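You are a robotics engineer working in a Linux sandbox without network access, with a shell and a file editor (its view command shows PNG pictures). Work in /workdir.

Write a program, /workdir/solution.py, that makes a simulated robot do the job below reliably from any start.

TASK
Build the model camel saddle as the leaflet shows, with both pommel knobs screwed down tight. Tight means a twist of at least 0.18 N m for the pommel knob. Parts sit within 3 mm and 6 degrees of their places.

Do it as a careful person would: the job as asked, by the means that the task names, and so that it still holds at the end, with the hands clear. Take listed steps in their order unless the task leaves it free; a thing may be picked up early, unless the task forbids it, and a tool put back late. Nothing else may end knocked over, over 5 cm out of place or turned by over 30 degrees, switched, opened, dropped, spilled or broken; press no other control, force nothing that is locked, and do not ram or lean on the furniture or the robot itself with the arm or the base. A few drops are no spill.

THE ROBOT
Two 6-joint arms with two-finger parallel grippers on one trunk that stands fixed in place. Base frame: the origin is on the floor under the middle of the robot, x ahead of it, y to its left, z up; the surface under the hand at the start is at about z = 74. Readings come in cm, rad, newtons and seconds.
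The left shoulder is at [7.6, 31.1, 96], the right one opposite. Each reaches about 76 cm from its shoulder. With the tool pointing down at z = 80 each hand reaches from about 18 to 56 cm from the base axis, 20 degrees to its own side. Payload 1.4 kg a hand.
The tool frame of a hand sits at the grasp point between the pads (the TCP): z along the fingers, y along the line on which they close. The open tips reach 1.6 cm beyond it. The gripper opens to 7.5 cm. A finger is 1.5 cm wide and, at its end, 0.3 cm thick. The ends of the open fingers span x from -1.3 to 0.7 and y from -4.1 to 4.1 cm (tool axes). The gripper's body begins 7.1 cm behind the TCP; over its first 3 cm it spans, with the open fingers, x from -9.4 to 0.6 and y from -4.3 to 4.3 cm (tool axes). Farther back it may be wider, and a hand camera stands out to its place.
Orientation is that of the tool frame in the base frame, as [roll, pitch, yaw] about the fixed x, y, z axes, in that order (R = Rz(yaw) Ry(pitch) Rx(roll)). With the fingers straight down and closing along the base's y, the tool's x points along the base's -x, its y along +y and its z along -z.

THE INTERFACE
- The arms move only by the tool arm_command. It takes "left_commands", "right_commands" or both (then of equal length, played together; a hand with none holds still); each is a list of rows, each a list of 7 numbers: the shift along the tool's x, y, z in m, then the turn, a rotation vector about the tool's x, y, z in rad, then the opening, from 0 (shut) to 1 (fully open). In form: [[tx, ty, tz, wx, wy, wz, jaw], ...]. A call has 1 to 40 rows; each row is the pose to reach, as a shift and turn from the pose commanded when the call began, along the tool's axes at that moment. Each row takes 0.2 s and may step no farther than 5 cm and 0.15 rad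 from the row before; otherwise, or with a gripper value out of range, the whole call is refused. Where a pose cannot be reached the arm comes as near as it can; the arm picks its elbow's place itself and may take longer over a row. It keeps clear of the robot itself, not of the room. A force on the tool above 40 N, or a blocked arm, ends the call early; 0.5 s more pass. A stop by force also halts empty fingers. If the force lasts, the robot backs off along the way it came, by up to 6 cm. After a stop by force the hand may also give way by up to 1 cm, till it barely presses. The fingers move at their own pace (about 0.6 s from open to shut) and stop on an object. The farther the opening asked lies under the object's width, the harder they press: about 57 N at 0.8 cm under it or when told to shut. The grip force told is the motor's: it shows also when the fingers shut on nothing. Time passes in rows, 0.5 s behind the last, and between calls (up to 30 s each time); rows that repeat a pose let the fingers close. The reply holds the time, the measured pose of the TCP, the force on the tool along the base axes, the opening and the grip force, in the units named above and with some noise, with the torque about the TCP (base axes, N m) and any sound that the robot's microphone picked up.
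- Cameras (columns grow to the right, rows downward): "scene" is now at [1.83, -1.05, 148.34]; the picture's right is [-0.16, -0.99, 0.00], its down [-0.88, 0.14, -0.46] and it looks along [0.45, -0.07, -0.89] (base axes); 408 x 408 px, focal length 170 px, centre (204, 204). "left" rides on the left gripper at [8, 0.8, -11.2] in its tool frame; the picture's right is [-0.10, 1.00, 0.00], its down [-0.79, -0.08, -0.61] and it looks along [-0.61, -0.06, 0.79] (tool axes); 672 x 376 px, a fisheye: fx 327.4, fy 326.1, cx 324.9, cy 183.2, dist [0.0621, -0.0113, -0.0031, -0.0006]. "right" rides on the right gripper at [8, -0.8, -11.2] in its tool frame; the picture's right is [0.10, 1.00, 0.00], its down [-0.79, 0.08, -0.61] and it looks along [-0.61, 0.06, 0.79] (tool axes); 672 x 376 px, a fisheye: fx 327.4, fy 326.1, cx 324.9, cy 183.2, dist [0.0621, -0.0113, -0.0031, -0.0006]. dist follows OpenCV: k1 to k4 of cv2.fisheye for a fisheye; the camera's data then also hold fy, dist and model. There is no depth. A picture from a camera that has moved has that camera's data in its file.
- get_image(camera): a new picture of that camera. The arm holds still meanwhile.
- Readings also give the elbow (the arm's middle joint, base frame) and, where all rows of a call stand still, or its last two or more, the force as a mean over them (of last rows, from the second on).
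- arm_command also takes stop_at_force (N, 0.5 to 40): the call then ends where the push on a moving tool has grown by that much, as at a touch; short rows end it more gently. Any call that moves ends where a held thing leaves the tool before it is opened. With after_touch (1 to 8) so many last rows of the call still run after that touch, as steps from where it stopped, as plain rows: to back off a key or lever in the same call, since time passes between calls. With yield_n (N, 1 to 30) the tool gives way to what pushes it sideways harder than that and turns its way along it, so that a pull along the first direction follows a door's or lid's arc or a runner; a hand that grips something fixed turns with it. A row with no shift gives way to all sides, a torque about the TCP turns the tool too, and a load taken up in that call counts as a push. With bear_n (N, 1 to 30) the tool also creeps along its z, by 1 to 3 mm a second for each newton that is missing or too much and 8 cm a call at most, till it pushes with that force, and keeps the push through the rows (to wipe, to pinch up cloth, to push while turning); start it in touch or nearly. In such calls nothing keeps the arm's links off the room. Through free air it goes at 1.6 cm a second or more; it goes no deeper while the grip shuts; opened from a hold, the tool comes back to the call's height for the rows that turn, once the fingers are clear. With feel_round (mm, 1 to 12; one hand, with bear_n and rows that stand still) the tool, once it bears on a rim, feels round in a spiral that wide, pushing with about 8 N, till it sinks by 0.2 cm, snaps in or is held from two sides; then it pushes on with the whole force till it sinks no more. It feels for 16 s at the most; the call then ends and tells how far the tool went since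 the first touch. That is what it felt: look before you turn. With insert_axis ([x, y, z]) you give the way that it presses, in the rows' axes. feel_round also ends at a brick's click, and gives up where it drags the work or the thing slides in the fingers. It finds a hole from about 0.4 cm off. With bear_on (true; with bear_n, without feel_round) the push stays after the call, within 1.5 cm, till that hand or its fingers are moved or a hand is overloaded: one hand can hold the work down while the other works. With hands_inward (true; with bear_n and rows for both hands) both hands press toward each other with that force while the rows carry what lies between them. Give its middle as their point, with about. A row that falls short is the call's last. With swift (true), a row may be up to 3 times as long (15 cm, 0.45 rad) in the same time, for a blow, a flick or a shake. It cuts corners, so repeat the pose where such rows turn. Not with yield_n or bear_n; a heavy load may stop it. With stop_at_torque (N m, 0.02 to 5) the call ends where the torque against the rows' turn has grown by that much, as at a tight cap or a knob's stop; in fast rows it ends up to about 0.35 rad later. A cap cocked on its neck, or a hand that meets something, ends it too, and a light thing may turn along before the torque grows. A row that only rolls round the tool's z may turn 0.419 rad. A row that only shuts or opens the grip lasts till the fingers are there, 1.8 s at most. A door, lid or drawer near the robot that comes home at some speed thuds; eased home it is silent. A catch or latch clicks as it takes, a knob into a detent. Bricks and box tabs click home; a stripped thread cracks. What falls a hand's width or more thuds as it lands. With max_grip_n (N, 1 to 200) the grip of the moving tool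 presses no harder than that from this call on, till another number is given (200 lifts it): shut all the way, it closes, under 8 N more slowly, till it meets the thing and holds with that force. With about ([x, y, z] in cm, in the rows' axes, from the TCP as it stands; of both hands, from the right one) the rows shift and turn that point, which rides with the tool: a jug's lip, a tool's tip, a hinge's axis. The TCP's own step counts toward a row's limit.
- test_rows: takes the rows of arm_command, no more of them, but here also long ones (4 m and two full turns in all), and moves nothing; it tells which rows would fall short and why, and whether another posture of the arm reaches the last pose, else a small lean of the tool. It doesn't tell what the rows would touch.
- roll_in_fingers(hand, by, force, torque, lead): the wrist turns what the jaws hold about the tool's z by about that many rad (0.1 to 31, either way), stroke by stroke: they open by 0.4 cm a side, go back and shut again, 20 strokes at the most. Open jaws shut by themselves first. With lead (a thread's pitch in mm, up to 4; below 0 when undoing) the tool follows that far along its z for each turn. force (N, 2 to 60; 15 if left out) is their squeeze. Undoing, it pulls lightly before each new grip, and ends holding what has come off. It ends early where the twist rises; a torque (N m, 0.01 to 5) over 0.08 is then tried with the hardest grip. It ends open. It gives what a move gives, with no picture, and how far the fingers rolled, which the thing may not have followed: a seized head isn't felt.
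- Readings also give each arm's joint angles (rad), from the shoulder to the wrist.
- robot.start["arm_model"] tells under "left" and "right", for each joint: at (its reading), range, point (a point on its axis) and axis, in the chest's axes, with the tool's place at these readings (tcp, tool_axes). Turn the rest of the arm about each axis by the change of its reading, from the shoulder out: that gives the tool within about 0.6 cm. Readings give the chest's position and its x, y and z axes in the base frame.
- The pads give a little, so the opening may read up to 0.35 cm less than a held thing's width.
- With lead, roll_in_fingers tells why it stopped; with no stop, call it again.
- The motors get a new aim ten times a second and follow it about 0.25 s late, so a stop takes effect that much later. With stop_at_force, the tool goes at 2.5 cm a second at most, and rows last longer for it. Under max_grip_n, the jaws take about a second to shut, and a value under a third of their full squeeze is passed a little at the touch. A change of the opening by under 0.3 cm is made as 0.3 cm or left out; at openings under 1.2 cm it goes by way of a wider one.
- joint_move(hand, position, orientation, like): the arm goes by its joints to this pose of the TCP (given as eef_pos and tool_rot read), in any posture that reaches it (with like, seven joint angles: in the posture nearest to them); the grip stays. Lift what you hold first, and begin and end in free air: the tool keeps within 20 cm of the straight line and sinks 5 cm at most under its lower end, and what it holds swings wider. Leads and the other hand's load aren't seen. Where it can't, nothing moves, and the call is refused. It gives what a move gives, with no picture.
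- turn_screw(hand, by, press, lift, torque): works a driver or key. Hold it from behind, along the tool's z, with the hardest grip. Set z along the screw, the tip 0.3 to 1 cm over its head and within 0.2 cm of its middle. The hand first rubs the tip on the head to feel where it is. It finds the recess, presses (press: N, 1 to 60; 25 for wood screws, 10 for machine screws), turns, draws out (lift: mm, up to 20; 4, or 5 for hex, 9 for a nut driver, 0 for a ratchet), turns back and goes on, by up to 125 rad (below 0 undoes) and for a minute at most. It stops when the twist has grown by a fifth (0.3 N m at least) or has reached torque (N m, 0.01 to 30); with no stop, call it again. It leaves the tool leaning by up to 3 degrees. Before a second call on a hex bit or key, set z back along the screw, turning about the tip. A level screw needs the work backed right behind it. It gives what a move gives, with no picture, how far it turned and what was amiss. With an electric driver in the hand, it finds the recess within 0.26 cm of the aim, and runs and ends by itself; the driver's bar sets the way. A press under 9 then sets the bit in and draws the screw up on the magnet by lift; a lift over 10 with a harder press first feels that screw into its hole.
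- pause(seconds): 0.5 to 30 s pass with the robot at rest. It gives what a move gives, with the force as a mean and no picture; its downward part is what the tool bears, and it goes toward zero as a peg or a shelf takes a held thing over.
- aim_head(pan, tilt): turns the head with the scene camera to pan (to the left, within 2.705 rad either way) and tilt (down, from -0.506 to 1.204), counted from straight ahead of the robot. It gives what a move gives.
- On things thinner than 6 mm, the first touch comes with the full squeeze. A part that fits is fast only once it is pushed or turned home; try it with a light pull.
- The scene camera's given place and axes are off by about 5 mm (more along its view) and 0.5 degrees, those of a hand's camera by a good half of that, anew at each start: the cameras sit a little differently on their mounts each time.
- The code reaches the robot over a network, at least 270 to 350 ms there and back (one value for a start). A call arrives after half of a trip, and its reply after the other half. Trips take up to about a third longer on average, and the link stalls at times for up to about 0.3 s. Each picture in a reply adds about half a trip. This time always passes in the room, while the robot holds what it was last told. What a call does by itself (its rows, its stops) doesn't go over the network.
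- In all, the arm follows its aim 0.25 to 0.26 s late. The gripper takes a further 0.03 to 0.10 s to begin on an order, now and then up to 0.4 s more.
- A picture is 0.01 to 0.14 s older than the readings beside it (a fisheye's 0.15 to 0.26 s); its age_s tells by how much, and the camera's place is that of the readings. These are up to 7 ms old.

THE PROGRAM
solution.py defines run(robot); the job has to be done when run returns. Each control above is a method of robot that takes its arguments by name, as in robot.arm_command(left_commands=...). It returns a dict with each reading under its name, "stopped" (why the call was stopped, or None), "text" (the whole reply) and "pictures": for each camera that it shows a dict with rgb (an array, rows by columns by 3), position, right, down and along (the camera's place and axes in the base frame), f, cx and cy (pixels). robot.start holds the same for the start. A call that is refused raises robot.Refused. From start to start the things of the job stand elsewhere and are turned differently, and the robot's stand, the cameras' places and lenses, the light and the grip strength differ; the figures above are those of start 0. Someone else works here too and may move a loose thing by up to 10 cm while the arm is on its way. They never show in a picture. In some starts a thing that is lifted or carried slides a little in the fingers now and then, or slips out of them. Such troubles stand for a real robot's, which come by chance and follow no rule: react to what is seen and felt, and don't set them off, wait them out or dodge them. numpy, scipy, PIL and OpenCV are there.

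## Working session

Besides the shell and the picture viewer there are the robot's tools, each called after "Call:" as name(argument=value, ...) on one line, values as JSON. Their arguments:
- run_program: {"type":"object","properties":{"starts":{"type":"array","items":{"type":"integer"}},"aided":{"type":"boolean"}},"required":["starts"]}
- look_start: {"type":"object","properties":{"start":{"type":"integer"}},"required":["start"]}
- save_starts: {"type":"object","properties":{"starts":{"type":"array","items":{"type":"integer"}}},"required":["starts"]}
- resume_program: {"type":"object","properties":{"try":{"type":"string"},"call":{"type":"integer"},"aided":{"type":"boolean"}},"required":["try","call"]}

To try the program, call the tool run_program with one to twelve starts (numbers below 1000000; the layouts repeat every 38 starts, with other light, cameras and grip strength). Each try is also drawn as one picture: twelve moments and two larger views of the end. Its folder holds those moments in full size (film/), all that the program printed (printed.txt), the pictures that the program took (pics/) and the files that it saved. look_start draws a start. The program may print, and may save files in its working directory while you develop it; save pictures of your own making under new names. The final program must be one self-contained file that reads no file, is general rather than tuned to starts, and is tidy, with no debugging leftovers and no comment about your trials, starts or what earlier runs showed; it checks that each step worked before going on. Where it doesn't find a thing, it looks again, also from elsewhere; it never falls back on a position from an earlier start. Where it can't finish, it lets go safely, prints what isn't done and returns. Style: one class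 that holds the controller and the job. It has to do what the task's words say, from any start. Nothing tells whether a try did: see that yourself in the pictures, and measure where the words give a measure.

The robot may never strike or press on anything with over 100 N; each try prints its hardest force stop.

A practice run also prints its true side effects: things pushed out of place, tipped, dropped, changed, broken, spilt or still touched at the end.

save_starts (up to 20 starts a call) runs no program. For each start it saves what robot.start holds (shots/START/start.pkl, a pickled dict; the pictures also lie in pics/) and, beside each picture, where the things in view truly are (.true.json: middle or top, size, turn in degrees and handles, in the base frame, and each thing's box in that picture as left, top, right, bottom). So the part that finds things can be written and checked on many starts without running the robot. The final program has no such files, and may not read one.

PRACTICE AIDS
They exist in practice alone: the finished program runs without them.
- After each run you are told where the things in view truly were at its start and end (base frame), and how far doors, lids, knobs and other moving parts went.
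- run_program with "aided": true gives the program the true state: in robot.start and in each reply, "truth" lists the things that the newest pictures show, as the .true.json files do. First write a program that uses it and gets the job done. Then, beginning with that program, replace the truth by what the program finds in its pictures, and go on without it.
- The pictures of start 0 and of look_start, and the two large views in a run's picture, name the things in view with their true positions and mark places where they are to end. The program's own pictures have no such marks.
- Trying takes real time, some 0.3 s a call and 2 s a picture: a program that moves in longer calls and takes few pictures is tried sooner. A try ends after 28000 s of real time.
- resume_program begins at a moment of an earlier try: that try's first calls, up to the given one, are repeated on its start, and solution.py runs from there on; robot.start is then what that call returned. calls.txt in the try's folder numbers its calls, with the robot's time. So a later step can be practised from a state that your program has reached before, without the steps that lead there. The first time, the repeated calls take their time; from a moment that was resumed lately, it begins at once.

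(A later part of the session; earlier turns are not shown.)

```bash
cd /workdir && sed -n 1,480p src/7_job.py
```

```text
# ---------------------------------------------------------------- the job

# The tool's true pose differs from its reading by a shift and a turn in the axes before the last joint.
# Their sigmas: for a constant, for a slope along each joint and for a part that holds only nearby.
USUAL_JOINTS = np.array([0, 0.5, 1.6, 1.0, 0, 0])
ERROR_SIGMA = np.ravel([[0.35, 0.35, 0.55] + [rad(2.2)] * 3, [0.35, 0.7, 0.35] + [rad(0.7)] * 3]
                       + [[0.35] * 3 + [rad(0.7)] * 3] * 4 + [[0.15] * 3 + [rad(0.7)] * 3, [0.12] * 3 + [rad(0.25)] * 3])
BACKLASH = np.array([0.08] * 3 + [rad(0.15)] * 3)
FRICTION = rad([0.08, 0.42, 0.22, 0.32, 0.12, 0.12])
MOST_SAG = rad([0.8, 2.0, 1.7, 1.7, 1.2, 1.0])
PARKED = np.array([1.2, 0, 1.7, 1.2, 0, 0])
MIN_SLACK = 0.06
MIN_ROOM = 0.15
PICK_RISE = 3.2
GENTLE, FIRM = 8, 200
THREAD, LEAD, TIGHT = 0.62, 0.1, 0.26
TRIES = np.array([[0, 0, 0], [0, 0, 0], [0.25, 0, 0], [-0.25, 0, 0], [0, 0.2, 0], [0, -0.2, 0], [0.5, 0, 0], [-0.5, 0, 0]])
ASTRAY, SIGHT = 14.0, 52.0
MOST_TROUBLES = 8
DETOUR, HOPELESS = 2.2, 30.0
NO_PLAN = Record(cost=np.inf)
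FOOTPRINT = box([0, 0, 10], [25, 15.2, 20])


def cost_of(option):
    return option.cost


def falls_of(thing):
    """The ways in which a thing may lie that has slipped out or has been lost more than once."""
    return thing.kind.falls if thing.searches > 2 and not thing.base else []


def regrip_cost(sort):
    """Lattices and arches stand on the table only on their narrow tenons."""
    return DETOUR * (3 if sort in (LATTICE, ARCH) else 1)


def apart(sites, site):
    """How far the frame's ends are, at most, from where they would be on another site."""
    return norm((sites - site)[..., :2, 3], axis=-1) + 12 * np.abs(sites[..., :2, 0] @ site[:2, 1])


class SaddleBuilder:
    """Moves the arms by what the cameras show and builds the saddle step by step."""

    def __init__(self, robot):
        self.robot = robot
        self.random = np.random.default_rng(0)
        self.arms = [Record(name=name, side=side, jaw=1.0, load=None, hold=None, setbacks=0, calibrated=False,
                            errors=0 * ERROR_SIGMA, spread=np.diag(ERROR_SIGMA ** 2), seen_at=USUAL_JOINTS,
                            sag=np.zeros(6), lens=make_view(robot.start["pictures"][name]))
                     for name, side in (("left", 1), ("right", -1))]
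        self.note(robot.start)
        for arm in self.arms:
            arm.aim, arm.mount = arm.read, inv(arm.read) @ arm.lens.T
        self.table = self.site = None
        self.troubles = 0
        self.things = []
        self.add(LEAFLET)
        self.frame = self.add(FRAME)
        for sort, content, places in RACKS:
            rack = self.add(sort)
            for local in places:
                self.add(content, rack, local)
        for sort in (SEAT, KNOB, KNOB, COLLAR, COLLAR):
            self.add(sort)

    # ------------------------------------------------------------ readings and plain moves

    def note(self, reply):
        for arm in self.arms:
            R = Rotation.from_euler("xyz", reply[arm.name + "_tool_rot"]).as_matrix()
            arm.read = pose(reply[arm.name + "_eef_pos"], R)
            arm.width = reply[arm.name + "_width"]
        return reply

    def error_terms(self, arm, joints):
        nearness = np.exp(-(norm(joints - arm.seen_at, axis=-1, keepdims=True) / 0.6) ** 2)
        return np.concatenate([np.ones_like(nearness), joints - USUAL_JOINTS, nearness], -1)

    def error_at(self, arm, read):
        """The true pose of the tool in the axes of its reading, for one or many readings."""
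        joints = joints_of(arm.side, read)
        error = self.error_terms(arm, joints) @ arm.errors.reshape(-1, 6)
        roll = poses_of(0, joints[..., 5:] * UP)
        return roll @ poses_of(error[..., :3], error[..., 3:]) @ np.swapaxes(roll, -1, -2)

    def tool(self, arm):
        return arm.read @ self.error_at(arm, arm.read)

    def as_read(self, arm, T, rounds=3):
        """What the readings tell when the tool truly is at T."""
        read = T
        for _ in range(rounds):
            read = T @ inv(self.error_at(arm, read))
        return read

    def joints(self, arm, T=None, rounds=3):
        """The joints' readings now, or with the tool at T."""
        return joints_of(arm.side, arm.read if T is None else self.as_read(arm, T, rounds))

    def send(self, arm, path, touch=False, **options):
        """Plays a path of joint readings. The command leads each joint by its sag and by its friction."""
        start = self.joints(arm)
        lead, commands = joints_of(arm.side, arm.aim) - start, []
        for before, joints in zip([start, start, *path], [start, *path]):
            lead = np.clip(lead + 4 * (joints - before), arm.sag - FRICTION, arm.sag + FRICTION)
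            commands.append(tool_of(arm.side, joints + lead))
        for first in range(0, len(commands), 20):
            chunk = commands[first:first + 20]
            rows = [[*(untwist(inv(arm.aim) @ T) * [0.01, 0.01, 0.01, 1, 1, 1]), arm.jaw] for T in chunk]
            reply = self.note(self.robot.arm_command(**{arm.name + "_commands": rows}, **options))
            arm.aim = chunk[-1]
            if reply["stopped"] or "out of reach" in reply["text"]:
                arm.aim, arm.sag = arm.read, np.zeros(6)
                raise RuntimeError(f"the arm was stopped: {reply['stopped'] or 'a pose is out of reach'}")
        if not touch:
            lead += path[-1] - self.joints(arm)
            arm.sag = np.clip(np.clip(arm.sag, lead - FRICTION, lead + FRICTION), -MOST_SAG, MOST_SAG)
        return reply

    def glide(self, arm, T, step=1.5, touch=False):
        """One straight move of the tool to T, with time to settle."""
        goal = self.as_read(arm, T)
        distance, angle = gap(arm.read, goal)
        count = int(max(distance / step, angle / 0.09)) + 1
        poses = np.array([between(arm.read, goal, min(i / count, 1)) for i in range(1, count + 4)])
        return self.send(arm, joints_of(arm.side, poses), touch)

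    def move(self, arm, T, step=1.5):
        """A straight move through free air, repeated where it falls short."""
        for _ in range(3):
            self.glide(arm, T, step)
            distance, angle = gap(self.tool(arm), T)
            if distance + 6 * angle < 0.6:
                return
            if distance > 3:
                break
        raise RuntimeError("the hand does not get to its place")

    def set_jaw(self, arm, width, squeeze=FIRM):
        arm.jaw = float(np.clip(width / FULL_OPENING, 0, 1))
        self.send(arm, [self.joints(arm)] * (2 if squeeze == FIRM else 8), touch=True, max_grip_n=squeeze)

    # ------------------------------------------------------------ what is where

    def add(self, sort, base=None, local=np.eye(4)):
        """A thing that is yet to be found. `lost` tells how far from its last place a thing may be."""
        self.things.append(Record(tag=object(), kind=sort, T=raised(local, -999), base=base, local=local, doubt=1.0,
                                  lost=0.0 if base else np.inf, searches=0, home=None, tight=False))
        return self.things[-1]

    def group(self, thing):
        """The thing and all that it carries."""
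        return [thing] + [part for other in self.things if other.base is thing for part in self.group(other)]

    def root(self, thing):
        return self.root(thing.base) if thing.base else thing

    def standing(self):
        """The things that stand on the table."""
        held = [arm.load for arm in self.arms]
        return [thing for thing in self.things
                if not (thing.base or thing.lost or thing in held or thing.kind is LEAFLET)]

    def shift(self, thing, T):
        motion = T @ inv(thing.T)
        for member in self.group(thing):
            member.T = motion @ member.T

    def follow_loads(self):
        for arm in self.arms:
            if arm.load:
                self.shift(arm.load, self.tool(arm) @ arm.hold)

    def bodies(self, without=()):
        """The (shape, pose) of the things whose place is known."""
        self.follow_loads()
        return [(BEAM_SHADE, np.eye(4))] + [(thing.kind.form, thing.T) for thing in self.things
                                            if not (thing in without or self.root(thing).lost)]

    def held(self, arm):
        """The (shape, pose in the tool's axes) of the load."""
        return [(arm.load.kind.form, arm.hold)] if arm.load else []

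    def hand(self, arm):
        return hand_solids(arm.width if arm.load else max(arm.width, arm.jaw * FULL_OPENING), self.held(arm))

    def cloud(self, without=()):
        """Points on all that is in the way; lost things count where they were last."""
        self.follow_loads()
        return np.vstack([BEAM.cloud] + [apply(thing.T, thing.kind.form.cloud) for thing in self.things if thing not in without])

    # ------------------------------------------------------------ looking

    def picture(self, camera):
        return make_view(self.robot.get_image(camera=camera)["pictures"][camera])

    def scene_view(self, pan, tilt):
        self.note(self.robot.aim_head(pan=pan, tilt=tilt))
        view = self.picture("scene")
        view.blind = hidden_by_robot(view, [(arm.side, self.joints(arm)) for arm in self.arms])
        view.arm = None
        return view

    def hand_view(self, arm):
        """A new picture from the hand, with the camera where the arm is believed to hold it."""
        view = self.picture(arm.name)
        joints = self.joints(arm)
        fade = np.r_[np.ones(len(ERROR_SIGMA) - 6), self.error_terms(arm, joints)[-1] * np.ones(6)]
        arm.errors = arm.errors * fade
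        arm.spread = arm.spread * np.outer(fade, fade) + np.diag((1 - fade ** 2) * ERROR_SIGMA ** 2)
        arm.spread[-6:, -6:] += np.diag(BACKLASH ** 2)
        arm.seen_at = joints
        view.T = self.tool(arm) @ arm.mount
        view.blind = hidden_by_hand(view, arm.mount, arm.width)
        view.arm, view.table = arm, self.table
        return view

    def camera_span(self, arm):
        """Six directions in which the arm's errors may lie: how they move the camera and change the errors."""
        terms = np.kron(self.error_terms(arm, arm.seen_at), np.eye(6))
        root = np.linalg.cholesky(terms @ arm.spread @ terms.T)
        return adjoint(inv(arm.mount) @ pose(R=rz(arm.seen_at[5]))) @ root, arm.spread @ terms.T @ inv(root).T

    def match(self, view, things, search=0.0, least=0.0):
        """Fits loose things, with what they carry, and the arm's errors to a hand picture.

        Notes for each whether it was seen: None where too little of it is in view.
        """
        arm = view.arm
        camera, gain = self.camera_span(arm)
        parts = [part for thing in things for part in self.group(thing)]
        blocks = [camera] + [freedom(0.04, 0.04, 0, 0, 0, 0.004) if part.base else
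                             adjoint(pose(R=part.T[:3, :3].T)) @ freedom(1, 1, 0, 0, 0, 0.3 if part.kind.round else 1 / 12)
                             * part.doubt for part in parts]
        ends = np.cumsum([block.shape[1] for block in blocks])
        camera, *spans = [np.pad(block, ((0, 0), (end - block.shape[1], ends[-1] - end)))
                          for block, end in zip(blocks, ends)]
        for part, span in zip(parts, spans):
            span[5] *= not on_end(part.kind, part.T)
            if part.base and not part.kind.round:
                part.T = between(part.T, part.base.T @ part.local, 0.4)
            if part.base:
                span += adjoint(inv(part.T) @ part.base.T) @ spans[parts.index(part.base)]
        movers = [(part.kind.form, part.T, span) for part, span in zip(parts, spans)]
        others = self.bodies(parts)
        reaches = (12, 6, 3, 2) if search else (6, 3, 2)
        fits = [fit_edges(view, movers, camera, others, reaches)]
        if search and fits[0].amount > 8 and fits[0].worst < 0.6:
            main = int(np.argmax(np.trace(fits[0].amounts, axis1=1, axis2=2)))
            for motion in search_edges(view, [mover[:2] for mover in movers], main, search, (-0.07, 0.0, 0.07), others):
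                start = state_for(view, movers[main], camera, motion)
                fits.append(fit_edges(view, movers, camera, others, reaches, start))
        fit = max(fits, key=lambda f: f.share + f.worst - f.cost / (f.amount + 50) - (f.amount < 0.5 * fits[0].amount))
        self.last_fit = fit
        for thing in things:
            own = [self.root(part) is thing for part in parts]
            found = thing.found = tally(fit.hits[own], fit.amounts[own])
            thing.seen = None if found.amount < (8 if thing.kind.round else 40) else bool(
                found.share > 0.47 and found.worst > 0.38 and found.share + found.worst > least)
        good = [thing for thing in things if thing.seen]
        if good and any(thing.seen is False for thing in things):
            self.match(view, good, search)
        elif good:
            arm.errors = arm.errors + gain @ fit.state[:6]
            arm.spread = arm.spread - gain @ (np.eye(6) - fit.spread[:6, :6]) @ gain.T
            view.T = self.tool(arm) @ arm.mount
            for part, T in zip(parts, fit.poses):
                if self.root(part).seen:
                    part.T, part.doubt = T, 0.12
        for thing in things:
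            if search and thing.kind is SEAT:
                self.count_diamonds(view, thing)

    def count_diamonds(self, view, seat):
        """The seat's pattern repeats, so a fit may have caught on the wrong diamond: tries the next on either side."""
        span, others = freedom(0.5, 0.5, 0, 0, 0, 0.04), self.bodies([seat])
        fits = [fit_one(view, SEAT.form, seat.T @ pose([i * DIAMOND, 0, 0]), span, others) for i in (0, -1, 1)]
        best = max(fits, key=grade_of)
        if min(best.amount, fits[0].amount) > 40 and best.share > 0.55 and grade_of(best) > grade_of(fits[0]) + 0.15:
            seat.T, seat.doubt = best.poses[0], 0.5

    def look(self, arm, thing, search=0.0, strict=False):
        """Corrects the arm and the things in view by a picture, and makes sure that the thing is there.

        Unless the look is strict, a faint outline will do for that.
        """
        view = self.hand_view(arm)
        root = self.root(thing)
        self.match(view, self.standing(), search)
        if root.seen is False:
            faint, doubt, root.doubt = root.found, root.doubt, 1.0
            arm.spread[-6:, -6:] += strict * np.diag((5 * ERROR_SIGMA[-6:]) ** 2)
            self.match(view, [root], 2.5, faint.share + faint.worst + 0.25 * (not strict))
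            if root.seen is False and (strict or faint.share < 0.28):
                root.lost = ASTRAY
                raise RuntimeError(f"the {root.kind.name} is not where it was")
            root.doubt = min(root.doubt, doubt)
        return view

    def measure_hold(self, view):
        """Measures how the load sits between the pads: as it was gripped, as it was last found, or as it has slid since.

        An arch, held by its round post, may also have spun about it.
        """
        arm, sort = view.arm, view.arm.load.kind
        tool, others = self.tool(arm), self.bodies([arm.load])
        level = pose(R=ry(np.arctan2(tool[2, 0], tool[2, 2])))

        def fitted(hold, slide=0.05, sink=0.11, sway=0.025, start=0.0):
            turns = [0.004 + arm.lean / 30, sway * (not sort.round), 0.8 * sway if sort is ARCH else 0.006]
            span = adjoint(inv(hold) @ level) * [slide, 0.04, -sink, *turns]
            return fit_edges(view, [(sort.form, tool @ hold, span)], 0 * span, others, (5, 3, 2), start)

        if arm.width < sort.width - 0.6:
            raise RuntimeError(f"the {sort.name} has slipped out")
        unmoved, fit = fitted(arm.gripped), fitted(arm.taken)
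        if grade_of(unmoved) > max(grade_of(fit) - 0.05, 1.0):
            fit, arm.taken = unmoved, arm.gripped
        if grade_of(fit) < max(arm.grade - 0.15, 0.85):
            sways = [0] if sort.round else (0, -1.3, 1.3) if fit.share > 0.4 else 1.3 * np.arange(-4, 5)
            spins = (-4.5, -3, -1.5, 1.5, 3, 4.5) if sort is ARCH else ()
            starts = chain(product((0, -1.3, 1.3), [0], (0, 0.8, 1.7, 2.7), [0], sways, [0]),
                           product([0], [0], (0, 0.8), [0], (0, -1.3, 1.3), spins))
            slid = max((fitted(arm.taken, 0.25, 0.6, 0.055, start) for start in starts), key=grade_of)
            if grade_of(slid) > grade_of(fit) + 0.15 + 3 / (fit.amount + 1):
                fit, arm.taken = slid, inv(tool) @ slid.poses[0]
        self.last_fit = fit
        if fit.share > 0.3:
            arm.hold, arm.grade = inv(tool) @ fit.poses[0], grade_of(fit)

    # ------------------------------------------------------------ finding

    def spot(self, view, thing, radius):
        """Looks for a thing in a picture, within the radius of its last place."""
        members = self.group(thing)
        spots = spots_on(self.table, 0.8 if thing.kind.round else 1.5)
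        spots = spots[norm(spots - thing.T[:3, 3], axis=1) < radius]
        if thing.kind.round:
            spots = spots[in_picture(view, spots + 1.5 * UP, 1.7, SIGHT + 4)]
        others = self.bodies(members)
        T, grade = find(view, [(part.kind, inv(thing.T) @ part.T) for part in members], spots, others)
        for rest in falls_of(thing):
            place, merit = find(view, [(thing.kind, rest)], spots, others)
            if merit > grade:
                T, grade = place @ rest, merit
        if grade and thing.kind.round:
            rival = KNOB if thing.kind is COLLAR else COLLAR
            nearby = table_grid(0.5, *(T[:2, 3:] + [-1.5, 1.6]))
            grade -= find(view, [(rival, np.eye(4))], nearby, others)[1]
        if grade > 0.1:
            self.shift(thing, T)
            if thing.kind is SEAT:
                self.count_diamonds(view, thing)
            thing.lost, thing.doubt = 0.0, 1.0

    def check_rest(self, view, thing):
        """Makes sure from near by that a round part stands or lies as it seemed to from afar."""
        before = thing.T
        self.spot(view, thing, 4)
        if thing.T[:3, 2] @ before[:3, 2] < 0.96:
            raise RuntimeError(f"the {thing.kind.name} does not lie as it seemed to")
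        thing.T = before

    def vantages(self, arm):
        """Free poses of the empty hand, high over the table, at random: (joints, the view from there)."""
        hand, cloud = self.hand(arm), self.cloud()
        arm.lens.blind = hidden_by_hand(arm.lens, arm.mount, 0)
        for swing, out, pitch, yaw in self.random.uniform([-1.1, 18, -0.25, -0.6], [0.5, 48, 0.6, 0.6], (150, 4)):
            R = rz(swing * arm.side)
            tool = pose(shoulder_of(arm.side) + R @ [out, 0, 1], R @ rz(yaw) @ ry(-pitch) @ DOWN)
            joints = self.joints(arm, tool)
            if slack(joints) > 0.1 and self.room(arm, joints, hand, cloud, 5)[1] >= 5:
                yield joints, Record(**{**vars(arm.lens), "T": tool @ arm.mount, "table": self.table})

    def in_sight(self, view, points):
        """Which of the points the view shows well and from aslant, together with what is round them."""
        eye = view.T[:3, 3]
        seen = in_picture(view, points, 2.8, SIGHT) & (unit(eye - points)[:, 2] < 0.94)
        seen[seen] = first_hit(eye, points[seen], [(Record(solids=[form.hull]), T) for form, T in self.bodies()]) > 1
        return seen

    def overview(self, arms, points):
        """A picture from the hand that can see most of the points, or None if none can see any."""
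        options = [(self.in_sight(view, points).sum(), arm, joints) for arm in arms for joints, view in self.vantages(arm)]
        count, arm, joints = max(options, key=lambda option: option[0], default=(0, None, None))
        if not count:
            return None
        self.park(self.arms[arm.side > 0])
        self.set_jaw(arm, 0)
        self.travel(arm, joints)
        view = self.hand_view(arm)
        self.match(view, self.standing(), 6)
        return view

    def calibrate(self, arm):
        """Finds how the camera sits on the hand, by the fingers' outline against the table; then the arm's errors."""
        outline = apply(inv(arm.mount), np.vstack([apply(T, FINGER.P[FINGER.length > 0][::9]) for T in finger_poses(6)]))

        def bare(view):
            points = apply(view.T, outline)
            return np.mean(over_table(view, points, 3) & np.isinf(first_hit(view.T[:3, 3], points, self.bodies())))

        self.park(self.arms[arm.side > 0])
        self.travel(arm, max(self.vantages(arm), key=lambda vantage: bare(vantage[1]))[0])
        mount, span = arm.mount, freedom(0.17, 0.2, 0.35, 0.004, 0.004, 0.004)
        for width, reaches in ((FULL_OPENING, (14, 8, 4, 2)), (4.5, (6, 3, 2))):
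            self.set_jaw(arm, width)
            view = self.picture(arm.name)
            view.T = mount
            fit = fit_edges(view, [(FINGER, T, 0 * span) for T in finger_poses(arm.width)], span, reaches=reaches)
            self.last_fit = fit
            if fit.worst < 0.45:
                raise RuntimeError("the fingers are not seen well")
            mount, span = fit.camera, span @ np.linalg.cholesky(fit.spread)
        arm.mount = mount
        marks = [apply(thing.T, ring(3, 8, sides=5)) for thing in self.standing() if not thing.kind.round]
        if not (marks and self.overview([arm], np.vstack(marks)) and any(thing.seen for thing in self.standing())):
            raise RuntimeError("the hand's camera does not find the things that the head's has seen")
        arm.calibrated = True

    def views(self):
        """Ever more pictures to find things in: from the hands as they are, from the head, from the hands moved about."""
        for arm in self.arms:
            if arm.calibrated and not self.parked(arm):
                view = self.hand_view(arm)
                self.match(view, self.standing(), 2.5)
                yield view
        for pan, tilt in ((0, 0.95), (0.4, 1.0), (-0.4, 0.85)):
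            if any(thing.lost and not thing.kind.round for thing in self.things):
                for arm in self.arms:
                    self.park(arm)
                view = self.scene_view(pan, tilt)
                self.table = self.table or find_table(view)
                yield view
        for arm in self.arms:
            if not arm.calibrated:
                self.calibrate(arm)
        unseen = spots_on(self.table, 3) + 1.5 * UP
        while True:
            near = [norm(unseen - thing.T[:3, 3], axis=1) < thing.lost for thing in self.missing()]
            unseen = unseen[np.any(near, 0)]
            view = self.overview([arm for arm in self.arms if not arm.load], unseen)
            if not view:
                return
            seen = self.in_sight(view, unseen)
            yield view
            if not seen.any():
                return
            unseen = unseen[~seen]

    def missing(self):
        return [thing for thing in self.things if thing.lost and thing.kind is not LEAFLET]

    def survey(self):
        """Finds all things whose place is not known.

        Where that fails, the next search takes in the whole table and also makes sure of the small things found so far.
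        """
        for thing in self.missing():
            thing.searches += 1
        for view in self.views():
            for thing in self.things:
                if thing.lost and (view.arm or not thing.kind.round):
                    self.spot(view, thing, thing.lost)
            if not self.missing():
                return
        missing = self.missing()
        if any(np.isinf(thing.lost) and thing.kind.round for thing in missing):
            for thing in self.standing():
                thing.lost = 3.0 * thing.kind.round
        for thing in missing:
            thing.lost = np.inf
        raise RuntimeError("not found: " + ", ".join(thing.kind.name for thing in missing))

    # ------------------------------------------------------------ planning

    def reach_cost(self, arm, tools, rise, least=MIN_SLACK):
```

```bash
cd /workdir && sed -n 480,922p src/7_job.py
```

```text
    def reach_cost(self, arm, tools, rise, least=MIN_SLACK):
        """For tool poses with a straight way up by `rise`: 0 with joints to spare, infinite out of reach."""
        low, high = (self.as_read(arm, raised(tools, height), 1) for height in (-0.3, rise))
        joints = joints_of(arm.side, high)
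        spare = np.minimum(slack(joints), slack(joints_of(arm.side, low)))
        x, z = (low[..., axis, :3] @ HAND_MARKS.T + low[..., axis, 3:] for axis in (0, 2))
        spare *= np.maximum(x - BEAM_FRONT, z - BEAM_TOP).min(-1) > 0.85
        costs = 20 * np.maximum(0.33 - spare, 0) ** 2 + 30 * np.maximum(0.12 - spare, 0) + 0.1 * np.abs(joints[..., 5])
        behind_beam = (x[..., 0] < BEAM_FRONT - 2) & (low[..., 2, 3] < BEAM_TOP)
        return np.where(spare > least, costs + behind_beam, np.inf)

    def best_turn(self, arm, hand, tools, costs, rise, cloud, limit=np.inf, least=MIN_ROOM):
        """Adds the cost of narrow room to that of the tool poses: (the lowest cost under the limit, its index)."""
        best = (np.inf, None)
        for i in np.argsort(costs):
            room, cost = 1.5, costs[i]
            for height in np.linspace(0, rise, int(rise / 2) + 2):
                if cost < limit:
                    tool = raised(tools[i], height)
                    room = clearance(links_of(arm.side, joints_of(arm.side, tool))[0], tool, hand, cloud, room)
                    cost = costs[i] + (1.5 - room) ** 2 + 8 * max(0.55 - room, 0) if room > least else np.inf
            if cost < limit:
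                best, limit = (cost, i), cost
        return best

    def reach_costs(self, arm, sort, source, target, turns=slice(None)):
        """For one or many poses, by grasp: its own cost, and by turn those of taking at source and of giving at target."""
        fitting = any(np.allclose(target[..., 2, 3] - TABLE, slot[2, 3], atol=0.1) for slot in sort.slots)
        costs = self.turning_cost(arm, target)[..., None] if fitting and sort is KNOB else sort.costs
        rise = sort.rise if fitting else 2.5
        chosen = slice(costs.shape[-1]), turns
        takes = source[..., None, None, :, :] @ sort.takes[chosen]
        first = self.reach_cost(arm, takes, PICK_RISE)
        first[sort.round & (np.abs(takes[..., 2, 1]) > 0.15)] = np.inf
        second = self.reach_cost(arm, target[..., None, None, :, :] @ sort.gives[chosen], rise)
        if fitting:
            second += sort.awkward[chosen]
        return Record(own=costs, first=first, second=second, rise=rise, least=costs + first.min(-1) + second.min(-1))

    def rough_cost(self, sort, source, target):
        """By reach alone, for one or many poses: how hard it is to take a thing from source to target."""
        turns = slice(None, None, 2 if sort.round else 1)
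        return np.min([self.reach_costs(arm, sort, source, target, turns).least.min(-1) for arm in self.arms], 0)

    def plan(self, thing, source, target):
        """The best arm and grasp to take a thing from source to target; NO_PLAN if there is none."""
        sort, cloud = thing.kind, self.cloud(self.group(thing))
        here, there = (cloud[norm(cloud[:, :2] - T[:2, 3], axis=1) < 38] for T in (source, target))
        best = NO_PLAN
        for arm in self.arms:
            reach = self.reach_costs(arm, sort, source, target)
            chance = self.random.random(len(reach.own)) * max(self.troubles - 1, 0)
            for i in () if arm.load else np.argsort(reach.least + chance):
                takes, gives, cost = sort.takes[i], sort.gives[i], reach.own[i] + chance[i]
                if reach.least[i] + chance[i] >= best.cost:
                    break
                first, j = self.best_turn(arm, sort.hand, source @ takes, reach.first[i], PICK_RISE, here, best.cost - cost)
                if j is not None:
                    cost += first
                    second, k = self.best_turn(arm, sort.hand, target @ gives, reach.second[i], reach.rise, there, best.cost - cost)
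                    if k is not None:
                        best = Record(cost=cost + second, arm=arm, thing=thing, take=takes[j], hold=gives[j],
                                      target=target @ gives[k] @ inv(gives[j]))
        return best

    def routes(self, start, goal, count):
        """Corner lists from start to goal: the straight way, then ever longer detours, mostly upward."""
        routes = []
        for size in np.linspace(0.1, 1, count):
            corners = [end + size * (self.random.normal(0, 0.22, 6) + [0, -0.6 * self.random.random(), 0, 0, 0, 0])
                       for end in (start, goal)]
            if self.random.random() < 0.4:
                corners = [np.mean(corners, 0)]
            routes.append([start, *np.clip(corners, LOWEST + [0.1, 0.1, 0.5, 0.1, 0.1, 0.1], HIGHEST - 0.1), goal])
        return [[start, goal]] + sorted(routes, key=lambda r: norm(np.diff(r, axis=0) * [2, 2, 2, 1, 1, 0.5], axis=1).sum())

    def room(self, arm, joints, hand, cloud, enough):
        """The tool's place at these readings, and the arm's distance from the cloud."""
        links, R = links_of(arm.side, joints)
        read = pose(links[2] + R @ HAND, R)
        tool = read @ self.error_at(arm, read)
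        return tool[:3, 3], clearance(links, tool, hand, cloud, enough)

    def room_now(self, arm):
        return self.room(arm, self.joints(arm), self.hand(arm), self.cloud([arm.load]), 5)[1]

    def travel(self, arm, goal):
        """Takes the arm to the joint angles by a way that keeps clear of everything known."""
        other = self.arms[arm.side > 0]
        start, hand = self.joints(arm), self.hand(arm)
        cloud = np.vstack([self.cloud([arm.load]), arm_cloud(other.side, self.joints(other), self.hand(other))])
        ends = [self.room(arm, joints, hand, cloud, 5) for joints in (start, goal)]
        if ends[1][1] < 0 or slack(goal) < 0:
            raise RuntimeError("the hand's goal is blocked or out of reach")

        def free(joints, margin):
            place, room = self.room(arm, joints, hand, cloud, margin)
            return room >= min(margin, *(least - 0.2 + 0.05 * margin * norm(place - end) for end, least in ends))

        for margin, count in ((5, 100), (2.5, 100), (1.2, 600)):
            for corners in self.routes(start, goal, count):
                if all(free(joints, margin) for joints in corners[1:-1]) and all(
                        free(joints, margin) for joints in self.random.permutation(joint_path(arm.side, corners, 1.5, 0.1))):
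                    return self.send(arm, joint_path(arm.side, corners, 3, 0.1) + [goal, goal])
        raise RuntimeError("there is no free way for the arm")

    def parked(self, arm):
        return norm(self.joints(arm) - PARKED * [arm.side, 1, 1, 1, 1, 1]) < 0.2

    def park(self, arm):
        if not self.parked(arm):
            self.travel(arm, PARKED * [arm.side, 1, 1, 1, 1, 1])

    def stand_for(self, arm, thing, goal):
        """Joint angles near the tool pose `goal` at which the hand is clear of all and its camera sees the thing well."""
        hand, cloud = self.hand(arm), self.cloud([arm.load])
        marks = np.vstack([apply(part.T, part.kind.form.cloud) for part in self.group(self.root(thing))])
        marks = self.random.choice(marks, 150) + self.random.normal(0, 0.5, (150, 3))
        enough = 1.0 if self.root(thing).kind.round else 0.5
        arm.lens.blind = hidden_by_hand(arm.lens, arm.mount, arm.width)
        axes, stands = rz(heading(goal)), []
        for back, aside, up in product((-3, 0, 3, 6, 9), (-7, 0, 7), (0, 2, 4, 6)):
            tool = pose(axes @ [back, aside, up]) @ goal
            joints, camera = self.joints(arm, tool), tool @ arm.mount
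            if slack(joints) > 0.03:
                screens = [(BEAM_SHADE, np.eye(4))] + [(form, tool @ T) for form, T in self.held(arm)]
                shown = usable(arm.lens, project(arm.lens, apply(inv(camera), marks)))
                shown &= (first_hit(camera[:3, 3], marks, screens) > 1) & (unit(camera[:3, 3] - marks)[:, 2] < 0.975)
                merit = self.room(arm, joints, hand, cloud, 4)[1] + 2.5 * min(shown.mean() / enough, 1)
                stands.append((merit + 0.1 * up - 0.12 * abs(back - 3) - 0.07 * abs(aside), joints))
        if not stands:
            raise RuntimeError(f"the {thing.kind.name} is out of reach")
        return max(stands, key=lambda stand: stand[0])[1]

    def approach(self, arm, thing, goal):
        """Brings the hand to goal(), near the thing, after a look at it from a safe distance."""
        self.park(self.arms[arm.side > 0])
        self.travel(arm, self.stand_for(arm, thing, goal()))
        for other in self.standing():
            other.doubt = max(other.doubt, 0.3)
        view = self.look(arm, thing, 2.5, strict=True)
        seen = self.root(thing).seen
        for other in self.standing():
            if other.seen is False:
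                self.spot(view, other, ASTRAY)
        if arm.load:
            self.measure_hold(view)
        if falls_of(thing):
            self.check_rest(view, thing)
        self.travel(arm, self.joints(arm, goal()))
        return self.look(arm, thing, 1.5, strict=not seen)

    # ------------------------------------------------------------ handling

    def come_down(self, arm, thing, goal, heights, within, lever=0.0):
        """Goes down by steps over goal(), which follows the thing as it is seen.

        Joints that keep their direction lag steadily, so each step makes up for the miss of the last.
        At the end the point `lever` under the tool is within about the given distance of its line.
        Tells whether the way down was free.
        """
        for i, height in enumerate([*heights, *[heights[-1]] * 6]):
            self.glide(arm, raised(goal(), height), 0.5)
            if (self.tool(arm) - goal())[2, 3] > height + 0.8:
                return False
            view = self.look(arm, thing)
            if arm.load and i < len(heights):
                self.measure_hold(view)
            point = goal()[:3, 3] + (height - lever) * UP
            miss = apply(self.tool(arm) @ inv(raised(goal(), height)), point) - point
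            more = i + 1 - len(heights)
            if more >= 0 and norm(miss * [1, 1, 0.4]) + 4 * gap(self.tool(arm), goal())[1] < within + 0.02 * more:
                break
        return True

    def reach_round(self, arm, thing, take):
        """Brings the open fingers round a thing, with the tool at `take` in its axes."""
        self.set_jaw(arm, thing.kind.opening)
        self.approach(arm, thing, lambda: raised(thing.T @ take, PICK_RISE))
        if not self.come_down(arm, thing, lambda: thing.T @ take, (PICK_RISE - 0.7, 1.2, 0.4, 0), 0.15):
            raise RuntimeError(f"the fingers do not get down round the {thing.kind.name}")

    def shut_on(self, arm, thing, lean=0.0):
        """Fingers that lean to the thing press gently, so that they do not tip what it stands in."""
        self.set_jaw(arm, 0, GENTLE if lean else FIRM)
        if not -0.4 < arm.width - thing.kind.width < 0.4 + 2 * lean:
            if thing is not arm.load:
                self.root(thing).lost = ASTRAY
            raise RuntimeError(f"the fingers missed the {thing.kind.name}")

    def pick(self, plan, slot=None, errand=None):
        """Lifts a thing, which is then to be fitted in the slot, or to be stood at the pose `errand`."""
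        arm, thing, lean = plan.arm, plan.thing, round(gap(plan.take, plan.hold)[1], 2)
        self.reach_round(arm, thing, plan.take)
        self.shut_on(arm, thing, lean)
        slip = untwist(inv(plan.take) @ inv(thing.T) @ self.tool(arm)) * [1, 0, 1, 0, 1, thing.kind is ARCH]
        thing.home = thing.base or thing.home
        arm.load, arm.slot, arm.errand, thing.base = thing, slot, errand, None
        arm.hold = arm.taken = arm.gripped = inv(plan.hold @ twist(slip))
        arm.grade, arm.lean, arm.setbacks = 1.6, lean, 0
        self.move(arm, raised(self.tool(arm), PICK_RISE), 0.7)
        if lean:
            self.shut_on(arm, thing)
        self.measure_hold(self.hand_view(arm))

    def let_go(self, arm, base, rise):
        thing = arm.load
        self.follow_loads()
        arm.load, thing.base = None, base
        self.set_jaw(arm, thing.kind.opening)
        self.move(arm, raised(self.tool(arm), rise))

    def set_down(self, arm, target):
        """Stands the load on the table."""
        thing = arm.load
        self.travel(arm, self.joints(arm, raised(target @ inv(arm.hold), 2.5)))
        view = self.hand_view(arm)
        self.match(view, self.standing(), 1.5)
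        self.measure_hold(view)
        if depth_in(thing.kind.form.hull, apply(inv(target), self.cloud([thing]))).max() > -0.8:
            arm.setbacks += 1
            raise RuntimeError(f"the place for the {thing.kind.name} is taken")
        self.move(arm, raised(target @ inv(arm.hold), 0.8))
        self.glide(arm, raised(target @ inv(arm.hold), -0.4), 0.25, touch=True)
        self.let_go(arm, None, PICK_RISE)
        self.shift(thing, target)
        thing.doubt, thing.home = 0.6, None
        self.look(arm, thing, 1.5)

    def insert(self, arm, base, local):
        """Fits the load at the pose `local` in the axes of `base`."""
        thing, sort, root = arm.load, arm.load.kind, self.root(base)
        aside = np.zeros(3)

        def goal():
            return base.T @ local @ pose(aside) @ inv(arm.hold)

        def lower(height, step):
            """Goes down and tells how high above its seat the load has stayed."""
            self.glide(arm, raised(goal(), height), step, touch=True)
            self.measure_hold(self.look(arm, base))
            return (self.tool(arm) @ arm.hold - base.T @ local)[2, 3]

        def enters():
            if sort is KNOB:
                self.glide(arm, raised(goal(), THREAD - 0.4), 0.15, touch=True)
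                return (self.tool(arm) - goal())[2, 3] < THREAD + 0.3 or self.thread_holds(arm, base)
            return lower(sort.entry - 1.3, 0.2) < sort.entry - 0.6 and any(lower(-0.6, 0.3) < 0.45 for _ in range(2))

        def sticks():
            """Rises for a new try. If the base comes along, the load is in it after all, and both are put back."""
            low = self.tool(arm)
            self.move(arm, raised(low, sort.rise + (goal() - low)[2, 3]), 0.7)
            self.match(self.hand_view(arm), [root], 1.5)
            stuck = root.seen is False and root.found.share < 0.22
            if stuck:
                self.glide(arm, raised(low, -0.5), 0.4, touch=True)
            return stuck

        if sort is KNOB:
            local = local @ pose(R=rz(self.widest_sweep(arm, goal())[0]))
        heights = sort.entry + np.array([1.8, 1.1, 0.65, 0.3])
        for aside in TRIES:
            self.measure_hold(self.approach(arm, base, lambda: raised(goal(), sort.rise)))
            if self.come_down(arm, base, goal, heights, 0.13, inv(arm.hold)[2, 3]) and enters() or sticks():
                break
        else:
            arm.setbacks += 2
            raise RuntimeError(f"the {sort.name} does not go in")
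        if sort is KNOB:
            arm.load, thing.base, thing.T = None, self.frame, raised(base.T @ local, THREAD)
            return self.screw(arm, thing, inv(arm.hold))
        self.let_go(arm, root, PICK_RISE + 1)
        thing.T, thing.local, thing.home = base.T @ local, local, None
        self.check_seat(self.look(arm, base), thing)

    def check_seat(self, view, thing):
        """A part that stands proud of its seat counts as loose again."""
        fit = fit_one(view, thing.kind.form, thing.T, freedom(0.03, 0.03, 0.5, 0, 0, 0), self.bodies([thing]), (12, 6, 3, 2))
        self.last_fit = fit
        if fit.share > 0.4 and (fit.poses[0] - thing.T)[2, 3] > 0.45:
            thing.T, thing.base = fit.poses[0], None
            raise RuntimeError(f"the {thing.kind.name} is not seated")

    def post_under(self, T):
        return min((part for part in self.group(self.frame) if part.kind is ARCH), key=lambda arch: norm((arch.T - T)[:2, 3]))

    def reach_with_load(self, arm, target, rise):
        """The load's pose for the best way to bring it, as it is held, to the target; None if there is no way."""
        sort = arm.load.kind
        cloud = self.cloud([arm.load])
        tools = target @ sort.turns @ inv(arm.taken)
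        give = self.best_turn(arm, sort.hand, tools, self.reach_cost(arm, tools, rise, 0.02), rise, cloud, least=0.0)[1]
        return None if give is None else target @ sort.turns[give]

    def deliver(self, arm):
        """Fits the load in its slot, or else in the other. Where that is not wanted or not possible, puts it away."""
        sort = arm.load.kind
        slots = [] if arm.errand is not None else sorted(self.free_slots(sort), key=lambda slot: slot is not arm.slot)
        if sort is KNOB:
            slots = [slot for slot in slots if self.sweeps(arm, self.frame.T @ slot @ UPRIGHT)[1].max() > 0.7]
        options = (self.reach_with_load(arm, self.frame.T @ slot, sort.rise) for slot in slots)
        target = next((target for target in options if target is not None), None)
        if target is None or arm.setbacks > 2:
            self.troubles += arm.errand is None
            return self.put_away(arm)
        base = self.post_under(target) if sort.round else self.frame
        local = inv(base.T) @ target
        if sort.round:
            local = pose(local[2, 3] * UP, rz(heading(local)))
        self.insert(arm, base, local)

    def free_spots(self, thing, near, room=4.0):
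        """Poses on the table with room round the thing, those nearest to a point first."""
        cloud, hull = self.cloud(self.group(thing)), thing.kind.form.hull
        if self.site is not None and thing is not self.frame:
            cloud = np.vstack([cloud, apply(self.site, FRAME.form.cloud)])
        spots = [pose(spot, rz(angle)) for spot in table_grid(4, (24, 54), (-44, 45))
                 for angle in ((0,) if thing.kind.round else rad([0, 45, 90, 135]))]
        for spot in sorted(spots, key=lambda T: norm(T[:3, 3] - near)):
            if depth_in(self.table, apply(spot, hull.corners)).min() > 2 and depth_in(hull, apply(inv(spot), cloud)).max() < -room:
                yield spot

    def put_away(self, arm):
        """Puts the load back in its rack, or stands it on the table: where its errand says, or else nearby."""
        thing = arm.load
        if thing.home and arm.errand is None:
            rack, local = thing.home, thing.local
            target = self.reach_with_load(arm, rack.T @ local, PICK_RISE)
            return self.insert(arm, rack, local if target is None else inv(rack.T) @ target)
        wanted = [] if arm.errand is None or arm.setbacks > 1 else [arm.errand]
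        near = (thing.T if arm.errand is None else arm.errand)[:3, 3]
        for spot in chain(wanted, self.free_spots(thing, near), self.free_spots(thing, near, 1.5)):
            target = self.reach_with_load(arm, spot, 2.5)
            if target is not None:
                return self.set_down(arm, target)
        raise RuntimeError(f"there is no room to put the {thing.kind.name} down")

    def lay_down(self, arm):
        """The last resort for a load: lowers it onto whatever is under it and lets go."""
        for _ in range(8):
            self.glide(arm, raised(self.tool(arm), min(0.3 - self.room_now(arm), 0)), 0.7, touch=True)
        self.let_go(arm, None, PICK_RISE)

    # ------------------------------------------------------------ screwing

    def sweeps(self, arm, T):
        """For turns of the tool from T about the upright through it: how far it could then go on clockwise."""
        turns = -np.arange(64) * np.pi / 32
        place = [*T[:2, 3], TABLE + KNOB_SEAT + UPRIGHT[2, 3]]
        tools = pose(place) @ poses_of(0, turns[:, None] * UP) @ pose(R=T[:3, :3])
        cloud = self.cloud([arm.load, *self.group(self.frame)])
        joints = self.joints(arm, tools)
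        free = np.isfinite(self.reach_cost(arm, tools, KNOB.rise, 0.0)) & (slack(joints) > MIN_SLACK)
        free[free] = [self.room(arm, angles, KNOB.hand, cloud, 2)[1] > 1 for angles in joints[free]]
        return turns, np.array([np.argmin(np.roll(free, -i)) - 1 for i in range(64)]) * np.pi / 32

    def widest_sweep(self, arm, T):
        turns, lengths = self.sweeps(arm, T)
        if lengths.max() < 0.6:
            raise RuntimeError("the hand has no room to turn the knob")
        return turns[lengths.argmax()], lengths.max()

    def thread_holds(self, arm, post):
        """Tells by a light, short pull whether the knob has taken the thread: the post and its collar then come along."""
        before = self.tool(arm)
        for height in (0.8, 1.1):
            if (self.tool(arm) - before)[2, 3] < 0.55:
                self.glide(arm, raised(before, height), 0.2, touch=True)
        view, rise = self.hand_view(arm), (self.tool(arm) - before)[2, 3]
        parts = [part for part in self.group(self.frame) if norm((part.T - post.T)[:2, 3]) < 2]
        span = freedom(0.05, 0.05, 0.1, 0, 0, 0)
        stayed, lifted = (fit_edges(view, [(part.kind.form, raised(part.T, height), adjoint(inv(part.T) @ post.T) @ span)
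                                           for part in parts], 0 * span, self.bodies(parts), (4, 3, 2)) for height in (0, rise))
        self.last_fit = (stayed, lifted, rise)
        holds = lifted.share > stayed.share - 0.04
        if holds:
            self.glide(arm, raised(before, -0.3), 0.2, touch=True)
        return holds

    def turning_cost(self, arm, T):
        """For one or many poses of a knob on its stud: how short the strokes there would be."""
        free = np.isfinite(self.reach_cost(arm, T[..., None, :, :] @ KNOB.gives[0], PICK_RISE)).sum(-1)
        return np.where(free >= 5, 0.25 * (10 - free), np.inf)

    def stroke(self, arm, start, axis, idle, careful):
        """Turns the gripped knob clockwise about the point `axis` till it is tight or the wrist can go no farther.

        The hand presses down, so that the frame does not turn along. `idle` collects the torques of the free thread.
        Returns the angle turned and the twist reached.
        """
        length = self.sweeps(arm, start)[1][0]
        angle = torque = 0.0
        while angle < length and torque < TIGHT:
            step = 0.1 if careful or torque > 0.08 else 0.4
            angles = np.minimum(angle + step * np.array([0, 0.2, 0.4, 0.6, 0.8, 1, 1, 1]), length)
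            press = 0.6 + 3 * max(torque, 0.15 * careful)
            path = pose(axis - press * UP) @ poses_of(0, -angles[:, None] * UP) @ pose(-axis) @ start
            readings = [self.send(arm, self.joints(arm, path), touch=True)[arm.name + "_torque"][2]]
            usual = np.median(idle[:60])
            if readings[0] - usual > 0.05:
                readings += [self.robot.pause(seconds=0.5)[arm.name + "_torque"][2] for _ in range(3)]
            angle, torque = angles[-1], np.mean(readings) - usual
            careful &= angle < 0.5
            idle.append(readings[0])
        return angle, torque

    def screw(self, arm, knob, take):
        """Screws down the knob, gripped on its stud with the tool at `take`, till a fresh grip finds it tight at once."""
        idle, total, torque = [0.0, 0.03, 0.06], 0.0, 0.0
        while total < 2 * THREAD / LEAD * 2 * np.pi:
            was_tight = torque >= TIGHT
            angle, torque = self.stroke(arm, knob.T @ take, knob.T[:3, 3], idle, torque > 0.08)
            total += max(angle, 0.5)
            knob.T[2, 3] = max(knob.T[2, 3] - angle * LEAD / (2 * np.pi), self.frame.T[2, 3] + KNOB_SEAT)
            knob.tight = was_tight and torque >= TIGHT and angle < 0.45
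            self.glide(arm, raised(self.tool(arm), -0.1), touch=True)
            self.set_jaw(arm, KNOB.opening)
            if knob.tight:
                return self.move(arm, raised(self.tool(arm), PICK_RISE))
            take = pose(R=rz(heading(inv(knob.T) @ self.tool(arm) @ pose(R=DOWN)))) @ UPRIGHT
            back = wrap(self.widest_sweep(arm, knob.T @ take)[0] - np.pi + 0.5) + np.pi - 0.5
            turns = np.linspace(0, back, int(abs(back) / 0.09) + 2)
            self.send(arm, self.joints(arm, knob.T @ poses_of(0, turns[:, None] * UP) @ take))
            take = pose(R=rz(back)) @ take
            self.look(arm, knob, 1.0)
            self.come_down(arm, knob, lambda: knob.T @ take, (0,), 0.15)
            self.shut_on(arm, knob)
        raise RuntimeError("the knob does not get tight")

    def screw_on(self, knob):
        """Takes up the work on a knob that is on its stud but not yet tight."""
        take = UPRIGHT
        arm = max(self.arms, key=lambda arm: self.sweeps(arm, knob.T @ take)[1].max())
        take = pose(R=rz(self.widest_sweep(arm, knob.T @ take)[0])) @ take
        self.reach_round(arm, knob, take)
        self.shut_on(arm, knob)
        self.screw(arm, knob, take)

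    # ------------------------------------------------------------ the frame's place

    def free_slots(self, sort):
        fitted = [thing for thing in self.group(self.frame) if thing.kind is sort]
```

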